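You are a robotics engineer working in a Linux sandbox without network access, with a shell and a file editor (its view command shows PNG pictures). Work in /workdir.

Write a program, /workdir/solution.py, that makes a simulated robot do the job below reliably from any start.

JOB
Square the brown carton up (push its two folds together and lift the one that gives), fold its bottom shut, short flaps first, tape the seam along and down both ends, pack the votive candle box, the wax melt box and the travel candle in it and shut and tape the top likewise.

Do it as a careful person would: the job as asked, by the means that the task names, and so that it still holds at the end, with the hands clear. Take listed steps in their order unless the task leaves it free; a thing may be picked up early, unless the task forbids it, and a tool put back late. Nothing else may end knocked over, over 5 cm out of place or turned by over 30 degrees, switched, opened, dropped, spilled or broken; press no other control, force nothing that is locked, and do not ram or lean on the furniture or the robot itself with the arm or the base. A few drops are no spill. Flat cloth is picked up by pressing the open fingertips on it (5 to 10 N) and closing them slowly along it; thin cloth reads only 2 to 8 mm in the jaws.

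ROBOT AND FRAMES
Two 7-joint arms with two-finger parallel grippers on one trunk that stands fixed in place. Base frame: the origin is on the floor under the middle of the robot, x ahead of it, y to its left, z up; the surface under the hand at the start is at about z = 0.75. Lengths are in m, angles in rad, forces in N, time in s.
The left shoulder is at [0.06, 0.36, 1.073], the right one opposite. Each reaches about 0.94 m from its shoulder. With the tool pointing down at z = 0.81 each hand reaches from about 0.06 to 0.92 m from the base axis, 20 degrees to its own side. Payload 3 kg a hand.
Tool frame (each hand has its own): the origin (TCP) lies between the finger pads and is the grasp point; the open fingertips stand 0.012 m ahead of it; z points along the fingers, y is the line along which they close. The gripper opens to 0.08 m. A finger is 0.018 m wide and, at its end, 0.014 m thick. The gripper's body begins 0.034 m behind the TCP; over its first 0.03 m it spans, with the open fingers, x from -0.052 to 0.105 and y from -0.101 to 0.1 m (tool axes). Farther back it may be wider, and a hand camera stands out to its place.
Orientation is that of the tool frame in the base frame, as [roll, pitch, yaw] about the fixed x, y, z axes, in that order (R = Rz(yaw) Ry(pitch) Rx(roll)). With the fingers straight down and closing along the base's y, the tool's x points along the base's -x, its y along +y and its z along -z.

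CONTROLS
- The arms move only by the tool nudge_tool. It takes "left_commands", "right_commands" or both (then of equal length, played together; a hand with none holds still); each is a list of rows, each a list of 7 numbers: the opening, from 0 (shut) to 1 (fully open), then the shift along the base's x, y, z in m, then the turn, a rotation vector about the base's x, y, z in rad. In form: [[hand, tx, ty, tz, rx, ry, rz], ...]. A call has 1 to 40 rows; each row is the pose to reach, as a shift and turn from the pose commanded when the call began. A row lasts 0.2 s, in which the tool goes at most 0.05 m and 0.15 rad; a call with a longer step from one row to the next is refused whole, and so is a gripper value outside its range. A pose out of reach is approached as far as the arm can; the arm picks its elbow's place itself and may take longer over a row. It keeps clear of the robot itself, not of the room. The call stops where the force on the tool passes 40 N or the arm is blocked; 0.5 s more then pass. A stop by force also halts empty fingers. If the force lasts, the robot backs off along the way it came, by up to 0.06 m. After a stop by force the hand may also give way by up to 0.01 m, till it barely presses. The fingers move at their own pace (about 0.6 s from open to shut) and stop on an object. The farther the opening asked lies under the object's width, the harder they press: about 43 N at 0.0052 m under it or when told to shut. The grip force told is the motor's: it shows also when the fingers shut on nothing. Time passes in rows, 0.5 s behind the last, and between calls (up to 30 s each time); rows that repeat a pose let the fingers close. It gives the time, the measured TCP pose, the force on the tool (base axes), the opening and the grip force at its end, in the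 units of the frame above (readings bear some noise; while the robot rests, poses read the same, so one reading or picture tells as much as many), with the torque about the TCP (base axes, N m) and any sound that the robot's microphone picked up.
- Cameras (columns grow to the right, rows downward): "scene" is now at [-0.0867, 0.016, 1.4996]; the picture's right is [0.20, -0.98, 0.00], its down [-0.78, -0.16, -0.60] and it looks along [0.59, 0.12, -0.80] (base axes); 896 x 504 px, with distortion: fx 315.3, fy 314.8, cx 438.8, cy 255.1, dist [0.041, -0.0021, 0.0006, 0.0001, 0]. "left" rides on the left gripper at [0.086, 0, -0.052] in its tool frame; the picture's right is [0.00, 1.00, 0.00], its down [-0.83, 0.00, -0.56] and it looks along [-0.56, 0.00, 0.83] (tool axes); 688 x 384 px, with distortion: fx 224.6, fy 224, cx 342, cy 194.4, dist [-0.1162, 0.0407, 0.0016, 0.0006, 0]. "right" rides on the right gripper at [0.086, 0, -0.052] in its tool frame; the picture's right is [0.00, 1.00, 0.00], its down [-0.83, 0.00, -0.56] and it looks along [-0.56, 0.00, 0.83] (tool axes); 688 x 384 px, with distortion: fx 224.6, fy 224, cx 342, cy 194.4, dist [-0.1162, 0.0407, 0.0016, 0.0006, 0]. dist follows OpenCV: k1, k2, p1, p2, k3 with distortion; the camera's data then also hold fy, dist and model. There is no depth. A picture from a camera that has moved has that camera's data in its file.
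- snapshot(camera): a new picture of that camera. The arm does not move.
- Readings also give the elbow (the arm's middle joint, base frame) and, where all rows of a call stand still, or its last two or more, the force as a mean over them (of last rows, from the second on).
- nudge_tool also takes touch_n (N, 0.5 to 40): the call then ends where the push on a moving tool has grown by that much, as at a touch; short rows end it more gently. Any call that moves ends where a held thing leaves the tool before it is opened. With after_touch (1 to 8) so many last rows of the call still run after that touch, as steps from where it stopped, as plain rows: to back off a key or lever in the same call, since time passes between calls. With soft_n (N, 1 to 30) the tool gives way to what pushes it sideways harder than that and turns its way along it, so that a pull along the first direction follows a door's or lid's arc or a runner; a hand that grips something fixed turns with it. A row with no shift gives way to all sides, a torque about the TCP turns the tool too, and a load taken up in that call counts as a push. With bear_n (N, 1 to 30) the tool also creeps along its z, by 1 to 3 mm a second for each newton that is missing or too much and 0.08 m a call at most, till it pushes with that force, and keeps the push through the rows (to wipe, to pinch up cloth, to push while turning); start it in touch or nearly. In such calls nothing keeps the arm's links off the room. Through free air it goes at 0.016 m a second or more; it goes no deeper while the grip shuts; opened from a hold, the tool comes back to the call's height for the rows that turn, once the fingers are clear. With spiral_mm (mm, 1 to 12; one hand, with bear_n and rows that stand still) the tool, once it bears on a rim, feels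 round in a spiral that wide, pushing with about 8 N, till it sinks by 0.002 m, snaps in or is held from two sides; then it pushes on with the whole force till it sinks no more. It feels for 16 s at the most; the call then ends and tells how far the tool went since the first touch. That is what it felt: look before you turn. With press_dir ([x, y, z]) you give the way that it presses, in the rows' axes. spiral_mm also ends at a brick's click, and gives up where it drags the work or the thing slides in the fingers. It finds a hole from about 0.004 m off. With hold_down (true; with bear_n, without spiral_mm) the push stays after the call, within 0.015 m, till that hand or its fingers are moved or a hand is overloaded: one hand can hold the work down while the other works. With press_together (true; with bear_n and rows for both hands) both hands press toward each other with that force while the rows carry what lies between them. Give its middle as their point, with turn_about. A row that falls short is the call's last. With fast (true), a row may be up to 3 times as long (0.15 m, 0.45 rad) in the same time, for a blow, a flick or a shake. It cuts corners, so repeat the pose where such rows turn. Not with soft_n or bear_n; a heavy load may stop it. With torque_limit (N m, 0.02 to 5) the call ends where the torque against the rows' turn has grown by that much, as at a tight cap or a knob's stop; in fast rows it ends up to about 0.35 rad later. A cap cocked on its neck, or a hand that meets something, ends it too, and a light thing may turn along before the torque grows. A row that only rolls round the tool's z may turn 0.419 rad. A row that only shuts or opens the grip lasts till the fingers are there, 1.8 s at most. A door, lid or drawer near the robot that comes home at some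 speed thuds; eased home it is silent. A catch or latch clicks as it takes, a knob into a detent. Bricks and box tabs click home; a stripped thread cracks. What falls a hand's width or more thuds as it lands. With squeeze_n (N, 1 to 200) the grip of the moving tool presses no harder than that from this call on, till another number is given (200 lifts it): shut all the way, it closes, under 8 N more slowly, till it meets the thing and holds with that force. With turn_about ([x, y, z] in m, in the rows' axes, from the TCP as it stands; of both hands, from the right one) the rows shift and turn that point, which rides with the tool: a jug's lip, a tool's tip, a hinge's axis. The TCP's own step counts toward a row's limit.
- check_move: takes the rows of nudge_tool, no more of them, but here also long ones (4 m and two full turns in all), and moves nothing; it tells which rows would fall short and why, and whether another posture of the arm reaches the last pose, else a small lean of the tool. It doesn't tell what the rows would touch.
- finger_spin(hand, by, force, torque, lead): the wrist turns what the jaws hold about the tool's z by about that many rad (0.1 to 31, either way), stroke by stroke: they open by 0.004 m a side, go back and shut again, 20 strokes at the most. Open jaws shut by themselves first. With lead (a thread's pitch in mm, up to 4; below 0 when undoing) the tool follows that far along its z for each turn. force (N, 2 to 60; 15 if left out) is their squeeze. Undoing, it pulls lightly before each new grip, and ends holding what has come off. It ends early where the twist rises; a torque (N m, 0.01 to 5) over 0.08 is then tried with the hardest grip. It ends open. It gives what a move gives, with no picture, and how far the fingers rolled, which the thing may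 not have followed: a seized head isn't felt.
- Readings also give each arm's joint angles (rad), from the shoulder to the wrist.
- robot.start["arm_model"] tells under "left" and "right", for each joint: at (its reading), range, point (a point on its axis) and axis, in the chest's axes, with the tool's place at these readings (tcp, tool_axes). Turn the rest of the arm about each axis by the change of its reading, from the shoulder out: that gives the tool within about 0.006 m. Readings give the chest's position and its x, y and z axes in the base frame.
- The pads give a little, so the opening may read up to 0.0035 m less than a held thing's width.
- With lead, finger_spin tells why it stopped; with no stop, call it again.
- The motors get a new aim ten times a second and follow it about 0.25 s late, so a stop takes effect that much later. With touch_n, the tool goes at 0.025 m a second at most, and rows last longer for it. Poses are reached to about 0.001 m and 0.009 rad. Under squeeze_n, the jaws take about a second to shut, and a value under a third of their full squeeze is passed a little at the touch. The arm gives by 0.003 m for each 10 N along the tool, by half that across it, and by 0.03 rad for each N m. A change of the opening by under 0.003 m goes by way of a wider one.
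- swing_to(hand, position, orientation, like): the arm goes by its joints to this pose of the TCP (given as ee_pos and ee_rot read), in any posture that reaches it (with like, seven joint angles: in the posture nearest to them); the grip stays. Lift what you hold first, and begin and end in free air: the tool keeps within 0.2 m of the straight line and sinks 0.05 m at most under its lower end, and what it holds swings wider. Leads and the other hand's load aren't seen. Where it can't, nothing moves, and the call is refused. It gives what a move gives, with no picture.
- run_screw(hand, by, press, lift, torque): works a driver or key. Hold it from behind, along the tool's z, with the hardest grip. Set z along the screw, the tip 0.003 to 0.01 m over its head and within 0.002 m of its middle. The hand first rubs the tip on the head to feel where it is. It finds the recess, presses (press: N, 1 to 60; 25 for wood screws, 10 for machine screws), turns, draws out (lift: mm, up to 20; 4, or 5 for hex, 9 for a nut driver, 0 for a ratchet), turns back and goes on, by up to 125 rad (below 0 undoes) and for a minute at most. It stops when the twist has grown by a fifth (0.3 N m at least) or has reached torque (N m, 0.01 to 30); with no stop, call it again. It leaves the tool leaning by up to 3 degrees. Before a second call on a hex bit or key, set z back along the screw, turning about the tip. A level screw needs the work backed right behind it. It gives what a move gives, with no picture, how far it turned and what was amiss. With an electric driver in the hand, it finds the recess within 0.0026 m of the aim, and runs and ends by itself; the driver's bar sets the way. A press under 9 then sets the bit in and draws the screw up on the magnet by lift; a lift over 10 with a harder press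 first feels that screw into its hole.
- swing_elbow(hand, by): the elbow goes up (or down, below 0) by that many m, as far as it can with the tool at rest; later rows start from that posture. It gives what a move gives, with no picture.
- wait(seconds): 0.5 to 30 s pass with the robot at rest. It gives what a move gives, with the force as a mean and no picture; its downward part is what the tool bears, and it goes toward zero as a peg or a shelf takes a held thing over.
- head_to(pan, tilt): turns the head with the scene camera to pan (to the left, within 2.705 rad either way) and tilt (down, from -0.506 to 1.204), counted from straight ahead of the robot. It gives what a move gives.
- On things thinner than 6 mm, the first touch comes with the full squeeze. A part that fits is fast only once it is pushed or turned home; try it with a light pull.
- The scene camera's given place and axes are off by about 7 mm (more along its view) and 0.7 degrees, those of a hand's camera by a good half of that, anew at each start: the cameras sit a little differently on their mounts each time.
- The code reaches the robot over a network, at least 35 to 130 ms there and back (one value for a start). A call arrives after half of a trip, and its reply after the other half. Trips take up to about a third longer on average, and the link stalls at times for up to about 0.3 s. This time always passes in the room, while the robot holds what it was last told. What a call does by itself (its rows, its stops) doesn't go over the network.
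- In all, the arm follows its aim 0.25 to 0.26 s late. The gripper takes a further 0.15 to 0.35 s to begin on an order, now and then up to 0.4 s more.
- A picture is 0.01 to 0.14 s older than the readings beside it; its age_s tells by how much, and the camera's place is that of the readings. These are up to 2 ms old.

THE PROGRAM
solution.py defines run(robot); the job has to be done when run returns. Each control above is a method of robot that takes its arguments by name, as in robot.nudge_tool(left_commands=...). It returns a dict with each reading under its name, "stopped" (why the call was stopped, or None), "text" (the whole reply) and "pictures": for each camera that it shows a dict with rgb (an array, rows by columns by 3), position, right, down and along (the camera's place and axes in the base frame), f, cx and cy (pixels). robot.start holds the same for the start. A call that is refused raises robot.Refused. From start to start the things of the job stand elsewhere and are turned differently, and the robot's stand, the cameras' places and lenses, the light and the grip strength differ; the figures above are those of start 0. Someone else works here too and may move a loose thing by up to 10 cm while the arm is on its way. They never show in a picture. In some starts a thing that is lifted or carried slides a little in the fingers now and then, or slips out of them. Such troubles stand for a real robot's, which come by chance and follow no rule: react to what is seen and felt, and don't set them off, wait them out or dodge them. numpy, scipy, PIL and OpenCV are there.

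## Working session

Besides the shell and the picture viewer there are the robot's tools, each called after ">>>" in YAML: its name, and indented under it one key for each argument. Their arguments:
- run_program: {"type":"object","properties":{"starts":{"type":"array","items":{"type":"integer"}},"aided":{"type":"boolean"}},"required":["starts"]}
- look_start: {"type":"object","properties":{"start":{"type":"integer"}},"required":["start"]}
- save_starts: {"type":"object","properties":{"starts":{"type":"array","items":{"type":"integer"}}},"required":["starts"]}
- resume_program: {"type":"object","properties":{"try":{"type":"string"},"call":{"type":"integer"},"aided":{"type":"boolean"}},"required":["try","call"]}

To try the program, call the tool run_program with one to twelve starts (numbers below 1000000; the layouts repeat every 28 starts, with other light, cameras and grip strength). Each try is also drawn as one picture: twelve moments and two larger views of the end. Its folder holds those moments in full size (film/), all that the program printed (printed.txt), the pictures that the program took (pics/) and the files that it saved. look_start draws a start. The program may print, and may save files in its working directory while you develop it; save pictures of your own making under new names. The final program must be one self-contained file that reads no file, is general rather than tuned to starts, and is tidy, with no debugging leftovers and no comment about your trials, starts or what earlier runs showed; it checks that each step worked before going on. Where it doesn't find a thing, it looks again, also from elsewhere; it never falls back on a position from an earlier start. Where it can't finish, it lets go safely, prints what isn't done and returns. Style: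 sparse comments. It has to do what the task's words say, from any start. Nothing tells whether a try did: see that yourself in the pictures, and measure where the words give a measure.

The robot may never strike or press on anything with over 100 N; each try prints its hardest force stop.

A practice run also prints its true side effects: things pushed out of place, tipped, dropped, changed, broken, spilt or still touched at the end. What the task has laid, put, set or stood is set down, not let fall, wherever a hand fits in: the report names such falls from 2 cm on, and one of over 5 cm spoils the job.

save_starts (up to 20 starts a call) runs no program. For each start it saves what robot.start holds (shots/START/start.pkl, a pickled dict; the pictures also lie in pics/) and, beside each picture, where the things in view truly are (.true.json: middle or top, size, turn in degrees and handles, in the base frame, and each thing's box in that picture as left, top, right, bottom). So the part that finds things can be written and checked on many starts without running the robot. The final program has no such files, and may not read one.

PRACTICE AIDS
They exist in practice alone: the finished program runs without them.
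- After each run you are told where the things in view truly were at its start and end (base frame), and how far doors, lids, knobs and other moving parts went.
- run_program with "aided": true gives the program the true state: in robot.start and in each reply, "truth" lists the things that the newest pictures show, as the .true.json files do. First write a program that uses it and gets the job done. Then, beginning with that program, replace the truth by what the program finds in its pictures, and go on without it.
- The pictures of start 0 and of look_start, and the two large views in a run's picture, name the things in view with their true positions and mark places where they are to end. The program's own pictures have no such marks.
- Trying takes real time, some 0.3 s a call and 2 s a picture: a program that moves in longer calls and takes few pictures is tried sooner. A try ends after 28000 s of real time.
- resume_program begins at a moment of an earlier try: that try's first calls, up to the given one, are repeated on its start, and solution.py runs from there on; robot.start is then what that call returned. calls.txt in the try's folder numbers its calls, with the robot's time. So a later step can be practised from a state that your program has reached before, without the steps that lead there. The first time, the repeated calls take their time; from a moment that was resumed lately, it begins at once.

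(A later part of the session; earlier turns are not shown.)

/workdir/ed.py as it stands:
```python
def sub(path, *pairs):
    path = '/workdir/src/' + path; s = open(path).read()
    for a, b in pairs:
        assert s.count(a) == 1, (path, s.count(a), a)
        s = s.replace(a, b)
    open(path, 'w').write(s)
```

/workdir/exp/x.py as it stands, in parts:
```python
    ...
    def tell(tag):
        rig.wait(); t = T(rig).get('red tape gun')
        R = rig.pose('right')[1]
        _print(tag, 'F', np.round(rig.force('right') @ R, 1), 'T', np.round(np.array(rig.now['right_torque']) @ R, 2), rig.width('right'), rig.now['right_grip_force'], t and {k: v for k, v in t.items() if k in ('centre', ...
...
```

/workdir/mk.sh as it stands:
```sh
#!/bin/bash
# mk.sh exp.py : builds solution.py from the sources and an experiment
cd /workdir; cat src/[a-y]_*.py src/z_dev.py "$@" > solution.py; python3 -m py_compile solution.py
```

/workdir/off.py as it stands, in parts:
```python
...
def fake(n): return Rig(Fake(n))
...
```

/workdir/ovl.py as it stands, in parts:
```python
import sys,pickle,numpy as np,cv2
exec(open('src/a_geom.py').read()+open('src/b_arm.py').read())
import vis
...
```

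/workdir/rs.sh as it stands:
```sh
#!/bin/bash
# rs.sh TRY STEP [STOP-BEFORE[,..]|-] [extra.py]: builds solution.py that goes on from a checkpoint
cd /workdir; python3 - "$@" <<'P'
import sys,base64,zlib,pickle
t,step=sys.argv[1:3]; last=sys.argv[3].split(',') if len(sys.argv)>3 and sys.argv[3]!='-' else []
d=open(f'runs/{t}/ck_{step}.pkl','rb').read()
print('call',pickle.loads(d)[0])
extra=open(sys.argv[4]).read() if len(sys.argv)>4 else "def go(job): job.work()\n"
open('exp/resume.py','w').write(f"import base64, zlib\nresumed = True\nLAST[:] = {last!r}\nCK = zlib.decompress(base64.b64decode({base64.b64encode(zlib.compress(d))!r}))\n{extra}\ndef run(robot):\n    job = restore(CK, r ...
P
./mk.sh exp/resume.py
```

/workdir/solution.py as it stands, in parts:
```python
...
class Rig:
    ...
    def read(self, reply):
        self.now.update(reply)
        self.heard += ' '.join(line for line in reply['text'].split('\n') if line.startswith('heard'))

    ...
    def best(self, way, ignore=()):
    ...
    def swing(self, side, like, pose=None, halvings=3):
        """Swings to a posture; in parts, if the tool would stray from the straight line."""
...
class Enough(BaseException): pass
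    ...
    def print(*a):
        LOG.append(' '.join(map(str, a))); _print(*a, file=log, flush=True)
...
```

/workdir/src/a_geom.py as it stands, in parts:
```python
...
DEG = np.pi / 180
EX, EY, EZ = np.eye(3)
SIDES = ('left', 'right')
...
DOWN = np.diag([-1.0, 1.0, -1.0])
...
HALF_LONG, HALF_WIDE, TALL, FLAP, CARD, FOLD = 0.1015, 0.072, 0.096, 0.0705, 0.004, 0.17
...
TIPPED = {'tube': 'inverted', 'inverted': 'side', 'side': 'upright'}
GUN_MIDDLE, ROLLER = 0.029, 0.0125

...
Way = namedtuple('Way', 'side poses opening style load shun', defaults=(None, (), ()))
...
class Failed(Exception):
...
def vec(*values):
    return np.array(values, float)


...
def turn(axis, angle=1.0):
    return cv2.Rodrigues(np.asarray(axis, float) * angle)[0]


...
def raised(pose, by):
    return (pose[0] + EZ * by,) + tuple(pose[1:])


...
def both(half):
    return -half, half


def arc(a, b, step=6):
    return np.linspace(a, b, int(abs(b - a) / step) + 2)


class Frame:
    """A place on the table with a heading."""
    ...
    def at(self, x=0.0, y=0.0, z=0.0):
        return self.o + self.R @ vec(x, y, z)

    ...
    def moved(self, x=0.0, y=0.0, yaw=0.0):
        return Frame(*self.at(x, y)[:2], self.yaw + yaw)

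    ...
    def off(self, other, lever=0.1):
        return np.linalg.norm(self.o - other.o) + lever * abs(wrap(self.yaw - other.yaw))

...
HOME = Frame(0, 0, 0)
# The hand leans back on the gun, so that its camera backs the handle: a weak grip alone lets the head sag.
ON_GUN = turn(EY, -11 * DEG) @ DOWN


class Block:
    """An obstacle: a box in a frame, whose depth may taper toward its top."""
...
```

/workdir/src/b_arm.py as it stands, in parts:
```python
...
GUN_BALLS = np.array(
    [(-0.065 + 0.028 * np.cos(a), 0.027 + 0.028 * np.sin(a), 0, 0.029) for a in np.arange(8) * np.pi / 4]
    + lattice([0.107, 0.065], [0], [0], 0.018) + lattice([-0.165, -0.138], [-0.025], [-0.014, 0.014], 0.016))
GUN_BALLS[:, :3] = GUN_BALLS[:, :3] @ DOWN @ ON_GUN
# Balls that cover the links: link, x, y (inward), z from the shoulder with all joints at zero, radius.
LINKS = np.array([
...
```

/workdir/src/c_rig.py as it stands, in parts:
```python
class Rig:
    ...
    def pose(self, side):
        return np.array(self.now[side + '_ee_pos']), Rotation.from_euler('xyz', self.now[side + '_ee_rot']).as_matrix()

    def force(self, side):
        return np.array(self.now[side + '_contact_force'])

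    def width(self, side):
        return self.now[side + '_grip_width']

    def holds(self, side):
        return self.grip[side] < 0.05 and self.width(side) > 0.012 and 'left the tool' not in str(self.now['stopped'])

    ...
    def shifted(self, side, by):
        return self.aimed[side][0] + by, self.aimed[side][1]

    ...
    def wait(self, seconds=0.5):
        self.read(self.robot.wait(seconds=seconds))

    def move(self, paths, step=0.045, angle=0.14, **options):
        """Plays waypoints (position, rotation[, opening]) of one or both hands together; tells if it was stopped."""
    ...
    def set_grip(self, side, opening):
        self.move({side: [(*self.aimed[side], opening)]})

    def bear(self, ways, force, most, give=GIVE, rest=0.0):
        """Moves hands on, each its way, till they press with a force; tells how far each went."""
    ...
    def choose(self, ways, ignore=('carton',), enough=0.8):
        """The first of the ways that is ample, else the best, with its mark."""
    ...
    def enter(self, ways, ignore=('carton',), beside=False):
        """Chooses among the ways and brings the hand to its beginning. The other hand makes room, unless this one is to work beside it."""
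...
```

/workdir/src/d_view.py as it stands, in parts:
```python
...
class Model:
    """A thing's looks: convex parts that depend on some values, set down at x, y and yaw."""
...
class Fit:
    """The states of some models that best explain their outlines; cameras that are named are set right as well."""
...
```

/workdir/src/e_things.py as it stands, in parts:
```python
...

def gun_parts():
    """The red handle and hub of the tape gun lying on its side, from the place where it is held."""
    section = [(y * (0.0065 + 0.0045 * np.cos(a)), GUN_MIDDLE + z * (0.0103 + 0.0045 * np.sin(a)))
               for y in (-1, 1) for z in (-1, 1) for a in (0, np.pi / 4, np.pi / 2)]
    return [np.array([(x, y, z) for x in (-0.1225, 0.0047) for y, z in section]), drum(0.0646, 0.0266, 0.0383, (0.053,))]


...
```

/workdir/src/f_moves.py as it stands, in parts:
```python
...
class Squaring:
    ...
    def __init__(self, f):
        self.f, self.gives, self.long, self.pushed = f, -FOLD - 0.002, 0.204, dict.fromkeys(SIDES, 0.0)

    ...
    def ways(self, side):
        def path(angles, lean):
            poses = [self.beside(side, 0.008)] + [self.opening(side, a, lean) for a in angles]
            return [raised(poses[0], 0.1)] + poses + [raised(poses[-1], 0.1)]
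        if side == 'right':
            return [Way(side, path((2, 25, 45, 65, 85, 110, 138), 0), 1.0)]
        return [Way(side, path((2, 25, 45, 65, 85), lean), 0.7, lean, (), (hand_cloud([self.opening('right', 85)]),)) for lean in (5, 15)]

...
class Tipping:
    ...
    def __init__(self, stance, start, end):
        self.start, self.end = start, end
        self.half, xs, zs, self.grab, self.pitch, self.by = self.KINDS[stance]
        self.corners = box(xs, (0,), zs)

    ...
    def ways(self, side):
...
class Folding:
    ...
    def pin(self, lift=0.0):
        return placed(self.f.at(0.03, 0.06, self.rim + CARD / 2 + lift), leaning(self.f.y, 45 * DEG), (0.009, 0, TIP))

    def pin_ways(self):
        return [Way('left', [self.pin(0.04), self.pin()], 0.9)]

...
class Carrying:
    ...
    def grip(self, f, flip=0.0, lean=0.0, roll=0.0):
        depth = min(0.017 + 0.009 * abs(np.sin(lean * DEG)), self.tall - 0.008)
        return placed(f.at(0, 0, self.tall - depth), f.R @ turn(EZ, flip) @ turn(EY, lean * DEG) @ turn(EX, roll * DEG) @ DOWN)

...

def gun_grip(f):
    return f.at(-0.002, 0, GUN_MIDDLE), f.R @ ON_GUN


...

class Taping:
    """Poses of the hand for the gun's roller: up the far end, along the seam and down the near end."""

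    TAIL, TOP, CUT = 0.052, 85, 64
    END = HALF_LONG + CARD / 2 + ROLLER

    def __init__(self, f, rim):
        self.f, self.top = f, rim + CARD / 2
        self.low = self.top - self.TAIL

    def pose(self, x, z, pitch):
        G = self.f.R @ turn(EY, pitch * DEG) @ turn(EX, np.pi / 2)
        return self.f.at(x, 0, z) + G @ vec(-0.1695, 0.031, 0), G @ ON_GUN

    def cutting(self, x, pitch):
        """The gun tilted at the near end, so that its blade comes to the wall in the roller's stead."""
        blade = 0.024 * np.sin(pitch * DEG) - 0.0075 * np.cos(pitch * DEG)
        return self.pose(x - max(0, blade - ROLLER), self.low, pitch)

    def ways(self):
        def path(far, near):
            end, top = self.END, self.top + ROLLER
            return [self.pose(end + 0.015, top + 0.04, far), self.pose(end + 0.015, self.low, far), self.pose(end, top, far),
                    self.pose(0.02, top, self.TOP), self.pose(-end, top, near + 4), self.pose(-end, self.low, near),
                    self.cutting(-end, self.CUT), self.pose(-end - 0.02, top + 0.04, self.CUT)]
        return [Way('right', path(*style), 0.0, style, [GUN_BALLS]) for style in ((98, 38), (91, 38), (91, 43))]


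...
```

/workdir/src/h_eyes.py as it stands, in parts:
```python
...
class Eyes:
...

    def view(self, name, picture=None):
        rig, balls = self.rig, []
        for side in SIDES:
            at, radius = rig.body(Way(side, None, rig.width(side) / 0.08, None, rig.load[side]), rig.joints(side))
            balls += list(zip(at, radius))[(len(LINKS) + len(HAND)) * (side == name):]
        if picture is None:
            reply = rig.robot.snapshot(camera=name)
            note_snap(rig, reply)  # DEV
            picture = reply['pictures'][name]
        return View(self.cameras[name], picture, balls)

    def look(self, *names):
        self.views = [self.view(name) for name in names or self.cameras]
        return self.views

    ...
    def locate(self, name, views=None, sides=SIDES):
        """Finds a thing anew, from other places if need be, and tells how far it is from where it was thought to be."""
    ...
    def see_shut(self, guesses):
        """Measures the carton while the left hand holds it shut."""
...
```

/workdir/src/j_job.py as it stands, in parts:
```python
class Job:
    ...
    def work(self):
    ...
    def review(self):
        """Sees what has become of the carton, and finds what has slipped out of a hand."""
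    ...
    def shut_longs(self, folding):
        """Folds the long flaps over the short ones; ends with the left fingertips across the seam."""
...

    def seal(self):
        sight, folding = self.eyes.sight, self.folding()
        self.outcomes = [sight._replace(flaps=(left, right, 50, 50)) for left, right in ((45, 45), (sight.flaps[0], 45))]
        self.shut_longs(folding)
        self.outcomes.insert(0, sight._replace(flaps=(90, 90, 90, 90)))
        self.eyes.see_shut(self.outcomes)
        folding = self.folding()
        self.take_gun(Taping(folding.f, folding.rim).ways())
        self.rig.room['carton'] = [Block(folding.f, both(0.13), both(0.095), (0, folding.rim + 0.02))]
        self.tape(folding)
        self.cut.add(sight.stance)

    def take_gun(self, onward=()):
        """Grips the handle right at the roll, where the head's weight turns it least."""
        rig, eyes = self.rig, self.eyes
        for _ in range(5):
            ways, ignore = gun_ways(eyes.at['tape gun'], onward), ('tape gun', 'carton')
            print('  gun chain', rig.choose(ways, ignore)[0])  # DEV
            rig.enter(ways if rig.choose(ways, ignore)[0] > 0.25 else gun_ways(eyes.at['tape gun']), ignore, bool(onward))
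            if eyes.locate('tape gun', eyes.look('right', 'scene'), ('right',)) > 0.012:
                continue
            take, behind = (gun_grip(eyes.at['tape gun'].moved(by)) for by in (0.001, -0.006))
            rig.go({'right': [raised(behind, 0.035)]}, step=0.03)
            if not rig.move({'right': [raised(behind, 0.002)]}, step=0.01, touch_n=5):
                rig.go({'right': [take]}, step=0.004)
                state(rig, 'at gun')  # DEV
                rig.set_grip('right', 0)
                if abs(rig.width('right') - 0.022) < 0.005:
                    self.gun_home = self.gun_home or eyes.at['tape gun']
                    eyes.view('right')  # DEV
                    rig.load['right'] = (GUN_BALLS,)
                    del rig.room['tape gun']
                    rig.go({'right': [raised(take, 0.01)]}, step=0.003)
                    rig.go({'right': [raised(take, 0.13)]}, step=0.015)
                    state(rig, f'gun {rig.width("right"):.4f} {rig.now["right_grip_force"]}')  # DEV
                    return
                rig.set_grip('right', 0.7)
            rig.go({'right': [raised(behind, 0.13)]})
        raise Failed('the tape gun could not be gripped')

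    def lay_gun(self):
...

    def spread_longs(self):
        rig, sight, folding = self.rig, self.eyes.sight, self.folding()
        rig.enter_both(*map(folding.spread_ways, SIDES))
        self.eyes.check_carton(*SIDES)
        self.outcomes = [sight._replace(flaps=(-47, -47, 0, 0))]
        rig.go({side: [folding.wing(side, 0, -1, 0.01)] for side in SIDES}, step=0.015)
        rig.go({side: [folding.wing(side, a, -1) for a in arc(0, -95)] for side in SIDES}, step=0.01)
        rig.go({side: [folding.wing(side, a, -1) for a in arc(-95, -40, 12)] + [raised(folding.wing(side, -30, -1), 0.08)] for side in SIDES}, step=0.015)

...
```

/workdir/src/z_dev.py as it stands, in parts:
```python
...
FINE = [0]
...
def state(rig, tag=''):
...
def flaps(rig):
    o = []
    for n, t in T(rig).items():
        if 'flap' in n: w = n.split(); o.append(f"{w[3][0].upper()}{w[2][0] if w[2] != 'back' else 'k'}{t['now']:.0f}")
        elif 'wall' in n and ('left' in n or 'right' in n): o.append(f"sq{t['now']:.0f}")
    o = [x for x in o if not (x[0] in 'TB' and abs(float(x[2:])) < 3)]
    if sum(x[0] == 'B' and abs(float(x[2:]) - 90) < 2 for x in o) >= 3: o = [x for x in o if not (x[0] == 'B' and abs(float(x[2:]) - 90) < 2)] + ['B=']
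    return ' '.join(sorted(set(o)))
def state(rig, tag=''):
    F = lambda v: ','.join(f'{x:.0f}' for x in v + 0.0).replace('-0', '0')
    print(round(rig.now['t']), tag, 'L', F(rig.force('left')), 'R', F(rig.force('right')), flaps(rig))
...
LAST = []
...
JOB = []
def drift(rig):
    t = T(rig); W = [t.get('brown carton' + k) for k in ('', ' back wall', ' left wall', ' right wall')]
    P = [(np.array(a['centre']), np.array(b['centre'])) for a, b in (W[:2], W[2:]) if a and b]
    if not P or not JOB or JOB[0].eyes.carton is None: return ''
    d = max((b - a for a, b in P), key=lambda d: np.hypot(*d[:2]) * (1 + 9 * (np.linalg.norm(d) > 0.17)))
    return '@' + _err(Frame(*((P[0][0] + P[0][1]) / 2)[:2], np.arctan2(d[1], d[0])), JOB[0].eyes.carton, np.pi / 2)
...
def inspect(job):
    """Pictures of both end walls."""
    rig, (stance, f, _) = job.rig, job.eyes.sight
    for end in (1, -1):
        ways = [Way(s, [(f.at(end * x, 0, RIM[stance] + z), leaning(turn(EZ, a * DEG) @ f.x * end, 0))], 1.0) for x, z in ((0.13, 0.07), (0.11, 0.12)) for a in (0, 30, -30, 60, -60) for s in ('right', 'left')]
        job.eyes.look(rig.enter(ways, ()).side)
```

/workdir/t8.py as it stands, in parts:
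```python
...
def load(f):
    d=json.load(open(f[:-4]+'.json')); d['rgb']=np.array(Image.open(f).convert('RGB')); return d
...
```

View /workdir/v/a.png

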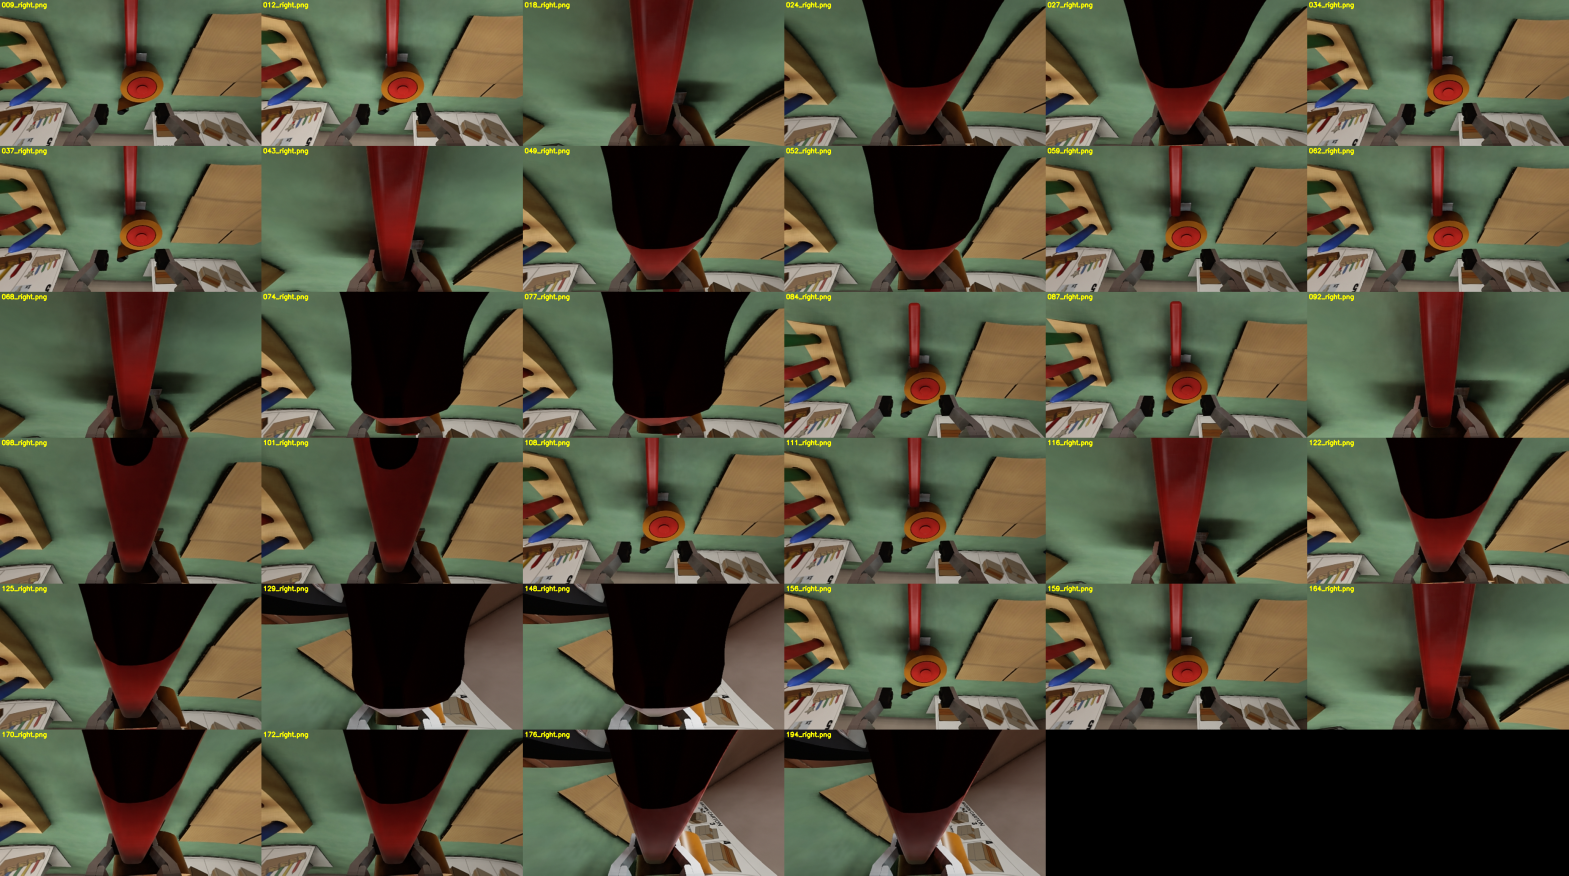

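```bash
cd /workdir && sed -n 801,812p runs/057_start9/solution.py && python - <<'P'
from ed import sub
sub('a_geom.py', ("""# The hand leans back on the gun, so that its camera backs the handle: a weak grip alone lets the head sag.
ON_GUN = turn(EY, -11 * DEG) @ DOWN
""", ""), ("GUN_MIDDLE, ROLLER = 0.029, 0.0125", "GUN_MIDDLE, GUN_NOSE, ROLLER = 0.029, 0.176, 0.0125"))
sub('b_arm.py', ("GUN_BALLS[:, :3] = GUN_BALLS[:, :3] @ DOWN @ ON_GUN\n", ""))
s = open('src/f_moves.py').read()
a, b = s.index('def gun_grip(f):'), s.index('class Taping:')
s = s[:a] + '''def gun_grip(f, tilt=0.0):
    """The hand on the gun, which may be tilted up about its nose."""
    R = f.R @ turn(EY, tilt * DEG)
    return f.at(GUN_NOSE) + R @ vec(-GUN_NOSE, 0, GUN_MIDDLE), R @ DOWN


def gun_lift(f):
    """The nose stays on the table till the gun is so steep that its weight no longer turns it in a weak grip."""
    return [gun_grip(f, tilt) for tilt in arc(0, 33)] + [raised(gun_grip(f, 33), 0.04)]


def gun_ways(f, onward=()):
    """Ways to take the gun; with onward ways, in a posture from which the arm gets to them without a swing."""
    poses = [raised(gun_grip(f), 0.13)] + gun_lift(f)[::7]
    return [Way('right', poses + [raised(poses[-1], 0.16)] + way.poses, 0.7) for way in onward] or [Way('right', poses, 0.7)]


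''' + s[b:]
open('src/f_moves.py', 'w').write(s)
sub('f_moves.py', ("""    def __init__(self, f, rim):
        self.f, self.top = f, rim + CARD / 2
""", """    def __init__(self, f, rim, held=(0, 0, 0)):
        \"\"\"held tells how the gun has slid in the hand: along it, across it, and the pivot between the pads.\"\"\"
        self.f, self.top, self.held = f, rim + CARD / 2, held
"""), ("return self.f.at(x, 0, z) + G @ vec(-0.1695, 0.031, 0), G @ ON_GUN",
       "return self.f.at(x, 0, z) + G @ vec(self.held[0] - 0.1665, 0.031, self.held[1]), G @ turn(EY, self.held[2]) @ DOWN"))
P
cat > t9.py <<'P'
import off, sys
from off import *
rig = fake(9); print(len(gun_lift(HOME)))
for gun in (Frame(0.43, -0.23, 0.09), Frame(0.36, -0.3, -0.3), Frame(0.52, -0.15, 0.4)):
  print('gun', gun, rig.best(gun_ways(gun)[0], ('tape gun',))[0][0].round(2))
  for piv in (0, 8, -8):
    o = []
    for f in (Frame(0.5, 0.09, 0.03), Frame(0.43, 0.05, 0.03), Frame(0.48, -0.2, 0.2)):
        for rim in (0.167, 0.098):
            w = Taping(f, rim, (0, 0, piv * DEG)).ways()[1]; m = rig.best(w)[0][0]
            o.append(f'{max(m, -.9):4.1f}/{max(rig.best(gun_ways(gun, [w])[0])[0][0], -.9):4.1f}')
    print('  ', piv, *o)
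P
python t9.py
```

```text
def held_gun_model(tool, pivot):
    """The gun's handle before the hand's camera: where the hand is on it (x, y, z) and how it is turned there (y, z)."""
    def parts(x, y, z, pitch, yaw):
        R = tool[1] @ DOWN @ turn(vec(0, -pitch, -yaw))
        return [tool[0] - HOME.o + (gun_parts(-0.075)[0] - vec(x, y, GUN_MIDDLE + z)) @ R.T]
    model = Model(parts, 'red', None, (0, 0, 0, pivot, 0), (0.006, 0.003, 0.003, 0.15, 0.02))
    model.play = (1e-6,) * 3
    return model


def goods_model(name):
    colour, (long, wide, tall) = GOODS[name]
8
gun (0.4300, -0.2300, 5.2) 1.04
   0  1.1/ 1.0  1.2/ 1.0  0.4/ 0.2  0.6/ 0.3  0.5/ 0.3  0.7/ 0.5
   8  1.2/ 1.0  1.2/ 1.0  0.7/ 0.3  0.8/ 0.4  0.7/ 0.7  0.8/ 0.7
   -8  1.0/ 1.0  1.1/ 1.0  0.3/ 0.2  0.3/ 0.2  0.1/-0.2  0.2/-0.0
gun (0.3600, -0.3000, -17.2) 0.54
   0  1.1/ 0.5  1.2/ 0.4  0.4/ 0.2  0.6/ 0.3  0.5/ 0.4  0.7/ 0.5
   8  1.2/ 0.5  1.2/ 0.4  0.7/ 0.3  0.8/ 0.4  0.7/ 0.5  0.8/ 0.5
   -8  1.0/ 0.4  1.1/ 0.4  0.3/-0.2  0.3/ 0.2  0.1/-0.1  0.2/ 0.2
gun (0.5200, -0.1500, 22.9) 1.22
   0  1.1/ 1.0  1.2/ 1.1  0.4/ 0.3  0.6/ 0.6  0.5/ 0.3  0.7/ 0.5
   8  1.2/ 1.1  1.2/ 1.1  0.7/ 0.5  0.8/ 0.7  0.7/ 0.6  0.8/ 0.6
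   -8  1.0/ 1.0  1.1/ 1.1  0.3/ 0.3  0.3/ 0.2  0.1/-0.2  0.2/-0.0
```

```bash
cd /workdir && python - <<'P'
from ed import sub
sub('f_moves.py', ("""    def __init__(self, f, rim, held=(0, 0, 0)):
        \"\"\"held tells how the gun has slid in the hand: along it, across it, and the pivot between the pads.\"\"\"
""", """    def __init__(self, f, rim, held=(0, 0)):
        \"\"\"held tells how the gun has slid between the pads: toward the fingertips, and round.\"\"\"
"""), ("G @ vec(self.held[0] - 0.1665, 0.031, self.held[1]), G @ turn(EY, self.held[2]) @ DOWN", "G @ vec(-0.164, 0.031, self.held[0]), G @ turn(EY, self.held[1]) @ DOWN"),
("    END = HALF_LONG + CARD / 2 + ROLLER\n", "    END = HALF_LONG + 0.006 + ROLLER\n"),
("""    def cutting(self, x, pitch):
        \"\"\"The gun tilted at the near end, so that its blade comes to the wall in the roller's stead.\"\"\"
        blade = 0.024 * np.sin(pitch * DEG) - 0.0075 * np.cos(pitch * DEG)
        return self.pose(x - max(0, blade - ROLLER), self.low, pitch)
""", """    def cutting(self, pitch):
        \"\"\"The gun tilted at the near end, so that its blade comes to the wall in the roller's stead.\"\"\"
        blade = 0.024 * np.sin(pitch * DEG) - 0.0075 * np.cos(pitch * DEG)
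        return -self.END - max(0, blade - ROLLER), self.low, pitch
"""),
("self.cutting(-end, self.CUT), self.pose(-end - 0.02", "self.pose(*self.cutting(self.CUT)), self.pose(-end - 0.02"),
("[self.pose(end + 0.015, top + 0.04, far), self.pose(end + 0.015, self.low, far),", "[self.pose(end + 0.012, top + 0.04, far), self.pose(end + 0.012, self.low, far),"))
sub('e_things.py', ("def gun_parts():", "def gun_parts(butt=-0.1225):"), ("for x in (-0.1225, 0.0047)", "for x in (butt, 0.0047)"),
("def goods_model(name):", '''def held_gun_model(tool, pivot):
    """The gun's handle before the hand's camera: where the hand is on it (x, y, z) and how it is turned there (y, z)."""
    def parts(x, y, z, pitch, yaw):
        R = tool[1] @ DOWN @ turn(vec(0, -pitch, -yaw))
        return [tool[0] - HOME.o + (gun_parts(-0.075)[0] - vec(x, y, GUN_MIDDLE + z)) @ R.T]
    model = Model(parts, 'red', None, (0, 0, 0, pivot, 0), (0.006, 0.003, 0.003, 0.15, 0.02))
    model.play = (1e-6,) * 3
    return model


def goods_model(name):'''))
sub('h_eyes.py', ("    def view(self, name, picture=None):", "    def view(self, name, picture=None, loads=True):"),
("Way(side, None, rig.width(side) / 0.08, None, rig.load[side])", "Way(side, None, rig.width(side) / 0.08, None, rig.load[side] * loads)"))
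open('src/h_eyes.py', 'a').write('''
    def gun_in_hand(self):
        """How deep the gun lies between the pads and how it is turned there; None if the hand's camera cannot tell."""
        view, tool = self.view('right', loads=False), self.rig.pose('right')
        fit = max((Fit([view], [held_gun_model(tool, pivot * DEG)], [HOME], reaches=(24, 12, 6, 4)) for pivot in (0, 7, -5)), key=lambda fit: fit.count)
        print('  held', (fit.values[:3] * 1000).round(1), (fit.values[3:] / DEG).round(1), fit.count, round(fit.agree, 2))  # DEV
        return fit.values[2:4] if fit.count > 45 and fit.agree > 0.65 else None
''')
sub('c_rig.py', ("""    def width(self, side):""", """    def torque(self, side):
        return np.array(self.now[side + '_torque'])

    def width(self, side):"""))
open('src/i_roll.py', 'w').write('''

class Rolling:
    """Guides the gun's roller over the carton by feel. A weak grip is pried open by little more than the tape needs to take."""

    FACES = {'far': (vec(-1, 0), 4.6, 0.0011), 'top': (vec(0, -1), 7.0, 0.0003), 'near': (vec(1, 0), 4.6, 0.0007)}  # way, force, give

    def __init__(self, rig, moves, far, near):
        rig.wait()
        self.rig, self.moves, self.far, self.near, self.shift, self.point = rig, moves, far, near, vec(0, 0), None
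        self.rest, self.width, rig.heard = (rig.force('right'), rig.torque('right')), rig.width('right'), ''
        self.end, self.top = moves.END, moves.top + ROLLER

    def go(self, *points, step=0.004):
        self.point = points[-1]
        self.rig.go({'right': [self.moves.pose(*self.shift + (x, z), pitch) for x, z, pitch in points]}, step)
        self.note()  # DEV

    def note(self):  # DEV
        if FINE[0]: state(self.rig, f'   {np.round(np.multiply(self.point, (1000, 1000, 1)))} {(self.shift * 1000).round(1)} T{self.felt("far"):.1f} w{(self.rig.width("right") - self.width) * 1000:.1f} r{self.rig.heard.count("rip")}')  # DEV

    def felt(self, face):
        """The force on the roller; with the gun upright, the torque tells it best."""
        rig, f = self.rig, self.moves.f
        if face == 'far':
            return (self.rest[1] - rig.torque('right')) @ f.y / 0.165
        return ((self.rest[0] - rig.force('right')) @ f.R)[::2] @ self.FACES[face][0]

    def adjust(self, face):
        """Shifts the path by the force that is missing; tells if there is enough."""
        (way, force, give), pried = self.FACES[face], self.rig.width('right') - self.width
        missing = min(force - self.felt(face), (0.0009 - pried) / 0.0002 + 9 * (pried < 0.0003))
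        self.shift += way * np.clip(missing * give, -0.002, 0.003)
        return missing < 0.12 * force

    def press(self, face):
        start = self.shift.copy()
        while not self.adjust(face):
            if np.abs(self.shift - start).max() > 0.03:
                raise Failed(f'the roller did not meet the {face} side')
            self.go(self.point)

    def roll(self, face, *points):
        for point in points:
            self.go(point)
            self.adjust(face)

    def up_far_end(self):
        low, end, pitch = self.moves.low, self.end, self.far
        for _ in range(3):
            self.shift[:] = 0.012, 0
            self.go((end, self.top - 0.02, pitch), (end, low, pitch), step=0.015)
            self.press('far')
            wall = self.shift[0] + 0.0015 * self.felt('far')
            self.roll('far', *[(end, low + rise, pitch) for rise in (0.004, 0.012, 0.022, 0.032, 0.04)])
            if 'rip' in self.rig.heard:
                break
        else:
            raise Failed('the tape did not take')
        for z in np.arange(low + 0.046, self.top + 0.012, 0.004):
            self.go((end, z, pitch))
            if self.felt('far') < 1.5:
                break
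        inside = end + self.shift[0] - wall
        self.shift[:] = wall, z + 0.004 - self.top
        self.go((inside - 0.002, self.top, pitch), (end - 0.019, self.top, (pitch + self.moves.TOP) / 2))
        self.press('top')

    def along(self, *xs):
        self.roll('top', *[(x, self.top, np.interp(x, [ROLLER - self.end, -0.05, 0.02], [self.near + 4, 65, self.moves.TOP])) for x in xs])

    def down_near_end(self):
        low, end, pitch = self.moves.low, self.end, self.near
        self.go(*[(ROLLER - end - 0.015 * np.sin(a), self.top - ROLLER * (1 - np.cos(a)), pitch + 4 * np.cos(a)) for a in np.linspace(0, np.pi / 2, 5)])
        self.shift += (-0.0025, 0.002)
        self.go((-end, self.top - 0.022, pitch))
        self.press('near')
        self.roll('near', *[(-end, z, pitch) for z in np.linspace(self.top - 0.022, low, 5)[1:]])

    def cut(self):
        for pitch in range(48, 80, 4):
            self.go(self.moves.cutting(pitch), step=0.005)
            if 'snap' in self.rig.heard:
                self.go((self.point[0] - 0.018, self.moves.low, pitch), step=0.005)
                return self.go((-self.end - 0.02, self.top + 0.04, pitch), step=0.02)
        raise Failed('the tape was not cut')
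''')
s = open('src/j_job.py').read()
a, b = s.index("    def seal(self):"), s.index("    def spread_longs(self):")
s = s[:a] + '''    def seal(self):
        sight, folding = self.eyes.sight, self.folding()
        self.outcomes = [sight._replace(flaps=(left, right, 50, 50)) for left, right in ((45, 45), (sight.flaps[0], 45))]
        self.shut_longs(folding)
        self.outcomes.insert(0, sight._replace(flaps=(90, 90, 90, 90)))
        self.eyes.see_shut(self.outcomes)
        folding = self.folding()
        self.rig.room['carton'] = [Block(folding.f, both(0.13), both(0.095), (0, folding.rim + 0.02))]
        self.tape(folding, self.bring_gun(folding))
        self.cut.add(sight.stance)

    def bring_gun(self, folding):
        """Brings the gun behind the carton, allowing for how it has slid in the hand; if that is too far, it is gripped anew."""
        rig, eyes = self.rig, self.eyes
        for _ in range(4):
            moves = Taping(folding.f, folding.rim)
            gripped = self.take_gun(moves.ways())
            for _ in range(3):
                way = rig.enter(moves.ways(), beside=True)
                if not rig.holds('right'):
                    raise Failed('the tape gun slipped out')
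                seen = eyes.gun_in_hand()
                if seen is None or abs(seen[1] - gripped[1]) > 0.17:
                    break
                if abs((seen - gripped - moves.held) @ (1, 0.165)) < 0.004:
                    return Rolling(rig, moves, *way.style)
                moves = Taping(folding.f, folding.rim, seen - gripped)
            self.lay_gun(True)
        raise Failed('the tape gun keeps sliding in the hand')

    def take_gun(self, onward=()):
        """Grips the handle right at the roll, where the head's weight turns it least; tells how it lies in the hand."""
        rig, eyes, ignore = self.rig, self.eyes, ('tape gun', 'carton')
        for _ in range(6):
            ways = gun_ways(eyes.at['tape gun'], onward)
            rig.enter(ways if rig.choose(ways, ignore)[0] > 0.15 else gun_ways(eyes.at['tape gun']), ignore, bool(onward))
            if eyes.locate('tape gun', eyes.look('right', 'scene'), ('right',)) > 0.012:
                continue
            f = eyes.at['tape gun']
            self.gun_home, behind = self.gun_home or f, gun_grip(f.moved(-0.006))
            rig.go({'right': [raised(behind, 0.035)]}, step=0.03)
            if not rig.move({'right': [raised(behind, 0.002)]}, step=0.01, touch_n=5):
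                rig.go({'right': [gun_grip(f.moved(0.001))]}, step=0.004)
                rig.set_grip('right', 0)
                gripped = eyes.gun_in_hand()
                if abs(rig.width('right') - 0.022) < 0.004:
                    rig.move({'right': gun_lift(f.moved(0.001))}, 0.008, 0.05)
                    rig.wait()
                    state(rig, f'gun {rig.width("right"):.4f} {rig.now["right_grip_force"]}')  # DEV
                    if rig.holds('right'):
                        rig.load['right'] = (GUN_BALLS,)
                        del rig.room['tape gun']
                        return np.zeros(2) if gripped is None else gripped
                rig.set_grip('right', 0.7)
            rig.go({'right': [rig.shifted('right', EZ * 0.05), raised(behind, 0.2)]})
            eyes.locate('tape gun', eyes.look('right', 'scene'), ('right',))
        raise Failed('the tape gun could not be gripped')

    def lay_gun(self, beside=False):
        rig, eyes = self.rig, self.eyes
        homes = [self.gun_home.moved(x, y) for x, y in ((0, 0), (0, 0.018), (0, -0.018), (-0.018, 0))]
        home = rig.enter([Way('right', [gun_lift(home)[-1], raised(gun_grip(home), 0.03)], 0.0, home, [GUN_BALLS]) for home in homes], (), beside).style
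        rig.go({'right': [raised(gun_grip(home, tilt), 0.005) for tilt in arc(33, 0)]}, 0.008, 0.06)
        if not rig.holds('right'):
            raise Failed('the tape gun slipped out')
        rig.bear({'right': -EZ}, 1.5, 0.02)
        rig.set_grip('right', 0.7)
        rig.load['right'] = ()
        eyes.note('tape gun', home)
        rig.go({'right': [raised(gun_grip(home.moved(-0.005)), 0.002), raised(gun_grip(home), 0.13)]}, step=0.03)
        eyes.locate('tape gun', eyes.look('right', 'scene'), ('right',) if beside else SIDES)
        if eyes.at['tape gun'].off(self.gun_home) < 0.03:
            self.gun_home = None
        elif not beside:
            raise Failed('the tape gun is not back in its place')

    def tape(self, folding, rolling):
        """The left hand holds the seam ahead of the roller, and then the carton beside the tape."""
        rig, f = self.rig, folding.f
        rolling.up_far_end()
        state(rig, f'top {rolling.shift} rips {rig.heard.count("rip")} {rolling.far} {rolling.near}')  # DEV
        rolling.along(0.085, 0.065, 0.042, 0.02)
        rig.go({'left': [rig.shifted('left', EZ * 0.03)]}, step=0.006)
        rig.go({'left': [rig.shifted('left', f.R @ vec(-0.02, 0.1, 0.02))]})
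        rig.enter(folding.pin_ways(), beside=True)
        rig.go({'left': [folding.pin(0.004)]}, step=0.012)
        rig.bear({'left': -EZ}, 10, 0.016)
        rolling.along(-0.005, -0.03, -0.05, -0.07, -0.085, -0.1)
        rolling.down_near_end()
        state(rig, f'near wall {rolling.shift} rips {rig.heard.count("rip")}')  # DEV
        rolling.cut()
        state(rig, f'cut {rolling.point[2]}')  # DEV
        rig.go({'left': [folding.pin(0.05)]}, step=0.02)

''' + s[b:]
open('src/j_job.py', 'w').write(s)
P
cat > exp/e.py <<'P'
_tape = Job.tape
def tape(self, *a):
    FINE[0] = 40
    try: _tape(self, *a)
    finally: FINE[0] = 0
Job.tape = tape
_trace = trace
def trace(*a):
    n, FINE[0] = FINE[0], 0
    try: _trace(*a)
    finally: FINE[0] = n
def go(job):
    LAST[:] = ['seal', 'review']
    try: job.work()
    except Enough: pass
    job.review(); inspect(job)
P
./rs.sh 057_start9 10seal - exp/e.py
```

```text
call 109
```

>>> resume_program:
  try: "057_start9"
  call: 109
  aided: true

```text
start 9: the program ran to its end; ended at 392 s after 121 calls; force stops 0; side effects: none; picture: runs/062_start9/film.png
truly, at the start (base frame, m): brown carton middle [0.44, 0.16, 0.752], turned -90.0 degrees; votive candle box middle [0.43, 0.395, 0.77], turned 58.0 degrees; brown carton inside top [0.398, 0.16, 0.823], turned -90.0 degrees; wax melt box middle [0.338, 0.453, 0.764], turned 93.0 degrees; travel candle middle [0.626, 0.402, 0.77], turned 110.0 degrees; brown carton back wall middle [0.44, 0.02, 0.761], turned to 178.0 degrees (shut 90.0, open 0.0); brown carton back top flap middle [0.524, 0.02, 0.761], turned to 0.0 degrees (shut 90.0, open 0.0); brown carton front top flap middle [0.524, 0.16, 0.752], turned to 0.0 degrees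 (shut 90.0, open 0.0); brown carton left wall middle [0.44, 0.19, 0.758], turned to 2.0 degrees (shut 90.0, open 0.0); brown carton left top flap middle [0.52, 0.19, 0.758], turned to 0.0 degrees (shut 90.0, open 0.0); brown carton back bottom flap middle [0.356, 0.02, 0.761], turned to 0.0 degrees (shut 90.0, open 0.0); brown carton front bottom flap middle [0.356, 0.16, 0.752], turned to 0.0 degrees (shut 90.0, open 0.0); brown carton left bottom flap middle [0.36, 0.19, 0.758], turned to 0.0 degrees (shut 90.0, open 0.0); carton leaflet middle [0.769, 0.09, 0.883], turned -90.0 degrees; red tape gun middle [0.459, -0.213, 0.779], turned 5.0 degrees
truly, at the end (base frame, m): brown carton middle [0.468, 0.036, 0.869], turned -1.0 degrees; votive candle box middle [0.43, 0.395, 0.77], turned 58.0 degrees; brown carton inside top [0.47, 0.108, 0.911], turned -1.0 degrees; wax melt box middle [0.338, 0.453, 0.764], turned 93.0 degrees; travel candle middle [0.626, 0.402, 0.77], turned 110.0 degrees; brown carton left bottom flap middle [0.406, 0.108, 0.914], turned to 88.6 degrees (shut 90.0, open 0.0); brown carton left wall middle [0.371, 0.11, 0.869], turned to 87.5 degrees (shut 90.0, open 0.0); brown carton front bottom flap middle [0.469, 0.065, 0.939], turned to 52.6 degrees (shut 90.0, open 0.0); brown carton back bottom flap middle [0.476, 0.151, 0.939], turned to 52.6 degrees (shut 90.0, open 0.0); brown carton back wall middle [0.477, 0.18, 0.869], turned to 92.5 degrees (shut 90.0, open 0.0); brown carton left top flap middle [0.371, 0.11, 0.789], turned to 0.0 degrees (shut 90.0, open 0.0); brown carton right bottom flap middle [0.539, 0.108, 0.914], turned to 88.6 degrees (shut 90.0, open 0.0); brown carton front top flap middle [0.468, 0.036, 0.785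], turned to 0.1 degrees (shut 90.0, open 0.0); brown carton back top flap middle [0.477, 0.179, 0.785], turned to 1.7 degrees (shut 90.0, open 0.0); brown carton right wall middle [0.574, 0.106, 0.869], turned to 87.5 degrees (shut 90.0, open 0.0); red tape gun middle [0.463, -0.212, 0.779], turned 6.0 degrees
truly, parts that move: brown carton back wall turns from 90 (shut) to 0 (open) degrees: 178 at the start, 92.5 to 178 on the way, 92.5 at the end; brown carton back top flap turns from 90 (shut) to 0 (open) degrees: 0 at the start, 0 to 2.1 on the way, 1.7 at the end; brown carton front top flap turns from 90 (shut) to 0 (open) degrees: 0 at the start, -0.3 to 1.2 on the way, 0.1 at the end; brown carton left wall turns from 90 (shut) to 0 (open) degrees: 2 at the start, 2 to 87.5 on the way, 87.5 at the end; brown carton left top flap turns from 90 (shut) to 0 (open) degrees: 0 at the start, 0 to 0 on the way, 0 at the end; brown carton back bottom flap turns from 90 (shut) to 0 (open) degrees: 0 at the start, -1.4 to 90.3 on the way, 52.6 at the end; brown carton front bottom flap turns from 90 (shut) to 0 (open) degrees: 0 at the start, -0.9 to 90.4 on the way, 52.6 at the end; brown carton left bottom flap turns from 90 (shut) to 0 (open) degrees: 0 at the start, 0 to 91.8 on the way, 88.6 at the end
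Trouble in seal: the tape did not take
UNDONE shutting and taping the bottom, packing the votive candle box, packing the wax melt box, packing the travel candle, shutting and taping the top
```

```bash
cd /workdir && tail -n +11 runs/062_start9/log.txt | sed 's/B= sq87//' | cut -c1-130
```

```text
263 SEE inverted (0.4764, 0.1025, -1.3) err -2,0,-1.5 v 1 90 90 90 90 [shut n66 a0.82 f0.33; shut n68 a0.82 f0.35; shut n68 a0.82 
273 SEE tape (0.4325, -0.2323, 5.3) err -0,-0,0.3 [tape n224 a0.98 f0.95]
  held [ 3.7 -0.5 -2.9] [1.6 0. ] 69 0.96
286 gun 0.0220 19.6 L -1,0,17 R 1,0,-4  @2,-0,-0.7
  held [-1.6 -1.1 -2.2] [-1.2  0.3] 72 0.84
  held [-1.  -1.4 -2.2] [-1.1  0.2] 79 0.92
300    [120. 117.  98.] [12.  0.] T-0.1 w0.0 r0 L -2,0,16 R 0,0,-4  @2,-0,-0.7
301    [120. 117.  98.] [9. 0.] T0.0 w0.0 r0 L 0,0,18 R 0,0,-3  @2,-0,-0.7
302    [120. 117.  98.] [6. 0.] T-0.1 w0.0 r0 L 0,-1,17 R 0,0,-3  @2,-0,-0.7
303    [120. 117.  98.] [3. 0.] T-0.2 w0.0 r0 L -1,0,17 R 0,0,-5  @2,-0,-0.7
304    [120. 117.  98.] [0. 0.] T0.5 w0.0 r0 L -2,0,18 R 1,1,-4  @2,-0,-0.7
304    [120. 117.  98.] [-3.  0.] T2.7 w0.0 r0 L -2,0,18 R 4,0,-3  @2,-0,-0.7
305    [120. 117.  98.] [-5.1  0. ] T3.0 w0.0 r0 L 0,0,18 R 3,0,-4  @2,-0,-0.7
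306    [120. 117.  98.] [-6.9  0. ] T3.0 w0.2 r0 L -1,0,17 R 3,1,-3  @2,-0,-0.7
307    [120. 117.  98.] [-8.6  0. ] T3.2 w0.3 r0 L 0,0,18 R 3,0,-4  @2,-0,-0.7
308    [120. 117.  98.] [-10.2   0. ] T3.2 w0.5 r0 L -1,0,17 R 3,0,-5  @2,-0,-0.7
308    [120. 117.  98.] [-11.7   0. ] T3.5 w0.7 r0 L -2,1,18 R 5,0,-4  @2,-0,-0.7
309    [120. 117.  98.] [-12.8   0. ] T3.2 w0.7 r0 L -2,0,17 R 3,0,-5  @2,-0,-0.7
310    [120. 117.  98.] [-13.9   0. ] T3.5 w1.0 r0 L -1,0,18 R 4,0,-4  @2,-0,-0.7
311    [120. 121.  98.] [-13.3   0. ] T2.6 w1.0 r0 L -2,1,18 R 3,0,-4  @2,-0,-0.7
312    [120. 129.  98.] [-12.8   0. ] T2.6 w1.0 r0 L -1,1,17 R 3,0,-5  @2,-0,-0.7
314    [120. 139.  98.] [-12.2   0. ] T2.4 w1.0 r0 L -1,-1,18 R 3,0,-5  @2,-0,-0.7
315    [120. 149.  98.] [-11.7   0. ] T3.0 w1.0 r0 L -2,0,18 R 3,-1,-4  @2,-0,-0.7
316    [120. 157.  98.] [-11.1   0. ] T2.2 w1.0 r0 L -2,0,17 R 2,-1,-4  @2,-0,-0.7
318    [120. 117.  98.] [12.  0.] T-0.2 w-0.1 r0 L -2,0,17 R 0,1,-4  @2,-0,-0.7
318    [120. 117.  98.] [9. 0.] T-0.1 w-0.1 r0 L 0,0,16 R 0,0,-4  @2,-0,-0.7
319    [120. 117.  98.] [6. 0.] T-0.3 w-0.1 r0 L -1,0,18 R 0,1,-3  @2,-0,-0.7
320    [120. 117.  98.] [3. 0.] T-0.2 w-0.1 r0 L 0,0,17 R 0,0,-4  @2,-0,-0.7
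321    [120. 117.  98.] [0. 0.] T0.7 w-0.1 r0 L -1,0,18 R 1,0,-4  @2,-0,-0.7
322    [120. 117.  98.] [-3.  0.] T3.3 w-0.1 r0 L -1,-1,17 R 3,0,-4  @2,-0,-0.7
322    [120. 117.  98.] [-4.4  0. ] T2.7 w0.0 r0 L -2,0,18 R 2,0,-4  @2,-0,-0.7
323    [120. 117.  98.] [-6.5  0. ] T2.8 w0.3 r0 L -1,0,18 R 4,0,-3  @2,-0,-0.7
324    [120. 117.  98.] [-8.5  0. ] T3.4 w0.4 r0 L 0,0,16 R 4,0,-4  @2,-0,-0.7
325    [120. 117.  98.] [-9.8  0. ] T3.3 w0.6 r0 L -1,-1,17 R 4,0,-5  @2,-0,-0.7
326    [120. 117.  98.] [-11.2   0. ] T3.2 w0.7 r0 L -2,0,16 R 4,-1,-4  @2,-0,-0.7
326    [120. 117.  98.] [-12.3   0. ] T3.2 w0.7 r0 L -2,0,18 R 4,0,-4  @2,-0,-0.7
327    [120. 117.  98.] [-13.4   0. ] T3.6 w0.7 r0 L -1,0,17 R 3,1,-4  @2,-0,-0.7
328    [120. 117.  98.] [-14.5   0. ] T3.4 w1.4 r0 L -1,0,18 R 3,0,-4  @2,-0,-0.7
329    [120. 121.  98.] [-12.5   0. ] T2.0 w1.4 r0 L -1,0,17 R 2,0,-5  @2,-0,-0.7
330    [120. 129.  98.] [-10.5   0. ] T1.2 w0.8 r0 L -1,0,18 R 1,0,-5  @2,-0,-0.7
332    [120. 139.  98.] [-11.1   0. ] T1.5 w0.8 r0 L -2,0,17 R 2,0,-4  @2,-0,-0.7
333    [120. 149.  98.] [-11.6   0. ] T2.7 w0.8 r0 L -1,0,16 R 3,-1,-5  @2,-0,-0.7
334    [120. 157.  98.] [-12.2   0. ] T2.3 w0.8 r0 L -2,-1,16 R 3,-1,-3  @2,-0,-0.7
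336    [120. 117.  98.] [12.  0.] T0.0 w0.0 r0 L -2,0,17 R 0,0,-3  @2,-0,-0.7
336    [120. 117.  98.] [9. 0.] T-0.2 w0.0 r0 L 0,0,18 R 0,0,-3  @2,-0,-0.7
337    [120. 117.  98.] [6. 0.] T0.1 w0.0 r0 L 0,0,18 R 1,-1,-5  @2,-0,-0.7
338    [120. 117.  98.] [3. 0.] T-0.2 w0.0 r0 L -1,0,18 R 0,0,-5  @2,-0,-0.7
339    [120. 117.  98.] [0. 0.] T0.6 w0.0 r0 L -1,1,18 R 2,0,-4  @2,-0,-0.7
340    [120. 117.  98.] [-3.  0.] T2.8 w0.0 r0 L -2,-1,17 R 3,0,-4  @2,-0,-0.7
340    [120. 117.  98.] [-5.  0.] T3.3 w0.0 r0 L -1,1,17 R 2,0,-3  @2,-0,-0.7
341    [120. 117.  98.] [-6.4  0. ] T3.1 w0.2 r0 L -1,0,17 R 4,-1,-4  @2,-0,-0.7
342    [120. 117.  98.] [-8.  0.] T3.3 w0.6 r0 L -1,1,17 R 3,0,-4  @2,-0,-0.7
343    [120. 117.  98.] [-9.4  0. ] T3.3 w0.4 r0 L -1,0,17 R 3,1,-4  @2,-0,-0.7
344    [120. 117.  98.] [-10.8   0. ] T3.5 w0.4 r0 L -1,-1,17 R 3,0,-4  @2,-0,-0.7
345    [120. 117.  98.] [-12.   0.] T3.5 w0.9 r0 L -1,0,17 R 3,0,-4  @2,-0,-0.7
345    [120. 121.  98.] [-12.   0.] T3.1 w0.9 r0 L -1,0,17 R 3,0,-4  @2,-0,-0.7
346    [120. 129.  98.] [-12.   0.] T3.3 w0.9 r0 L -1,0,18 R 4,1,-4  @2,-0,-0.7
348    [120. 139.  98.] [-12.   0.] T3.3 w0.9 r0 L -1,0,18 R 3,0,-5  @2,-0,-0.7
349    [120. 149.  98.] [-12.   0.] T3.3 w0.9 r0 L -2,0,17 R 4,0,-4  @2,-0,-0.7
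350    [120. 157.  98.] [-12.   0.] T2.4 w1.0 r0 L -2,0,18 R 3,0,-4  @2,-0,-0.7
Trouble in seal: the tape did not take
  RETRY 350 seal:1970 tape:2349 tape:2041 up_far_end:1648 
== 11lay_gun call 210 t 353
374 SEE tape (0.4369, -0.2322, 5.9) err -1,-0,-0.1 [tape n220 a0.96 f0.94]
== 12review call 220 t 374
379 SEE inverted (0.4737, 0.1074, -0.9) err 1,-1,0.2 v 3 54 42 52 50 [inve n247 a0.78 f0.52; inve n205 a0.72 f0.43; inve n223 a0.7
== 13end call 230 t 392
```

```bash
cd /workdir && cat > exp/b.py <<'P'
def tape(job, folding, r):
    rig = job.rig; low, end, pitch = r.moves.low, r.end, r.far; FINE[0] = 0
    def S(tag): print(tag, f'T{r.felt("far"):.1f} w{(rig.width("right") - r.width) * 1000:.1f} r{rig.heard.count("rip")}', drift(rig))
    r.go((end + 0.012, r.top - 0.02, pitch), (end + 0.012, low, pitch), step=0.015)
    for off, deep in ((0.004, 0.008), (0.012, 0.009), (0.028, 0.011)):
        r.go((end + 0.001 + off, low, pitch), step=0.01)
        r.go((end + 0.001 - deep, low, pitch), step=0.045); S(f'tap {off} {deep}')
        for rise in (0.014, 0.028, 0.04):
            r.go((end + 0.001 - deep, low + rise, pitch)); S(f'   {rise}')
        if 'rip' in rig.heard: break
        r.go((end + 0.01, low + rise, pitch), step=0.01)
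    else:
        r.go((end + 0.01, low, pitch), step=0.01)
        for deep in (0.012, 0.018, 0.024, 0.03):
            r.go((end - deep, low, pitch + 6)); S(f'deep {deep}')
        for rise in (0.014, 0.028, 0.04):
            r.go((end - deep, low + rise, pitch + 6)); S(f'   {rise}')
    raise Enough
def go(job):
    JOB[:] = [job]; Job.tape = tape
    job.seal()
P
./rs.sh 057_start9 10seal - exp/b.py
```

```text
call 109
```

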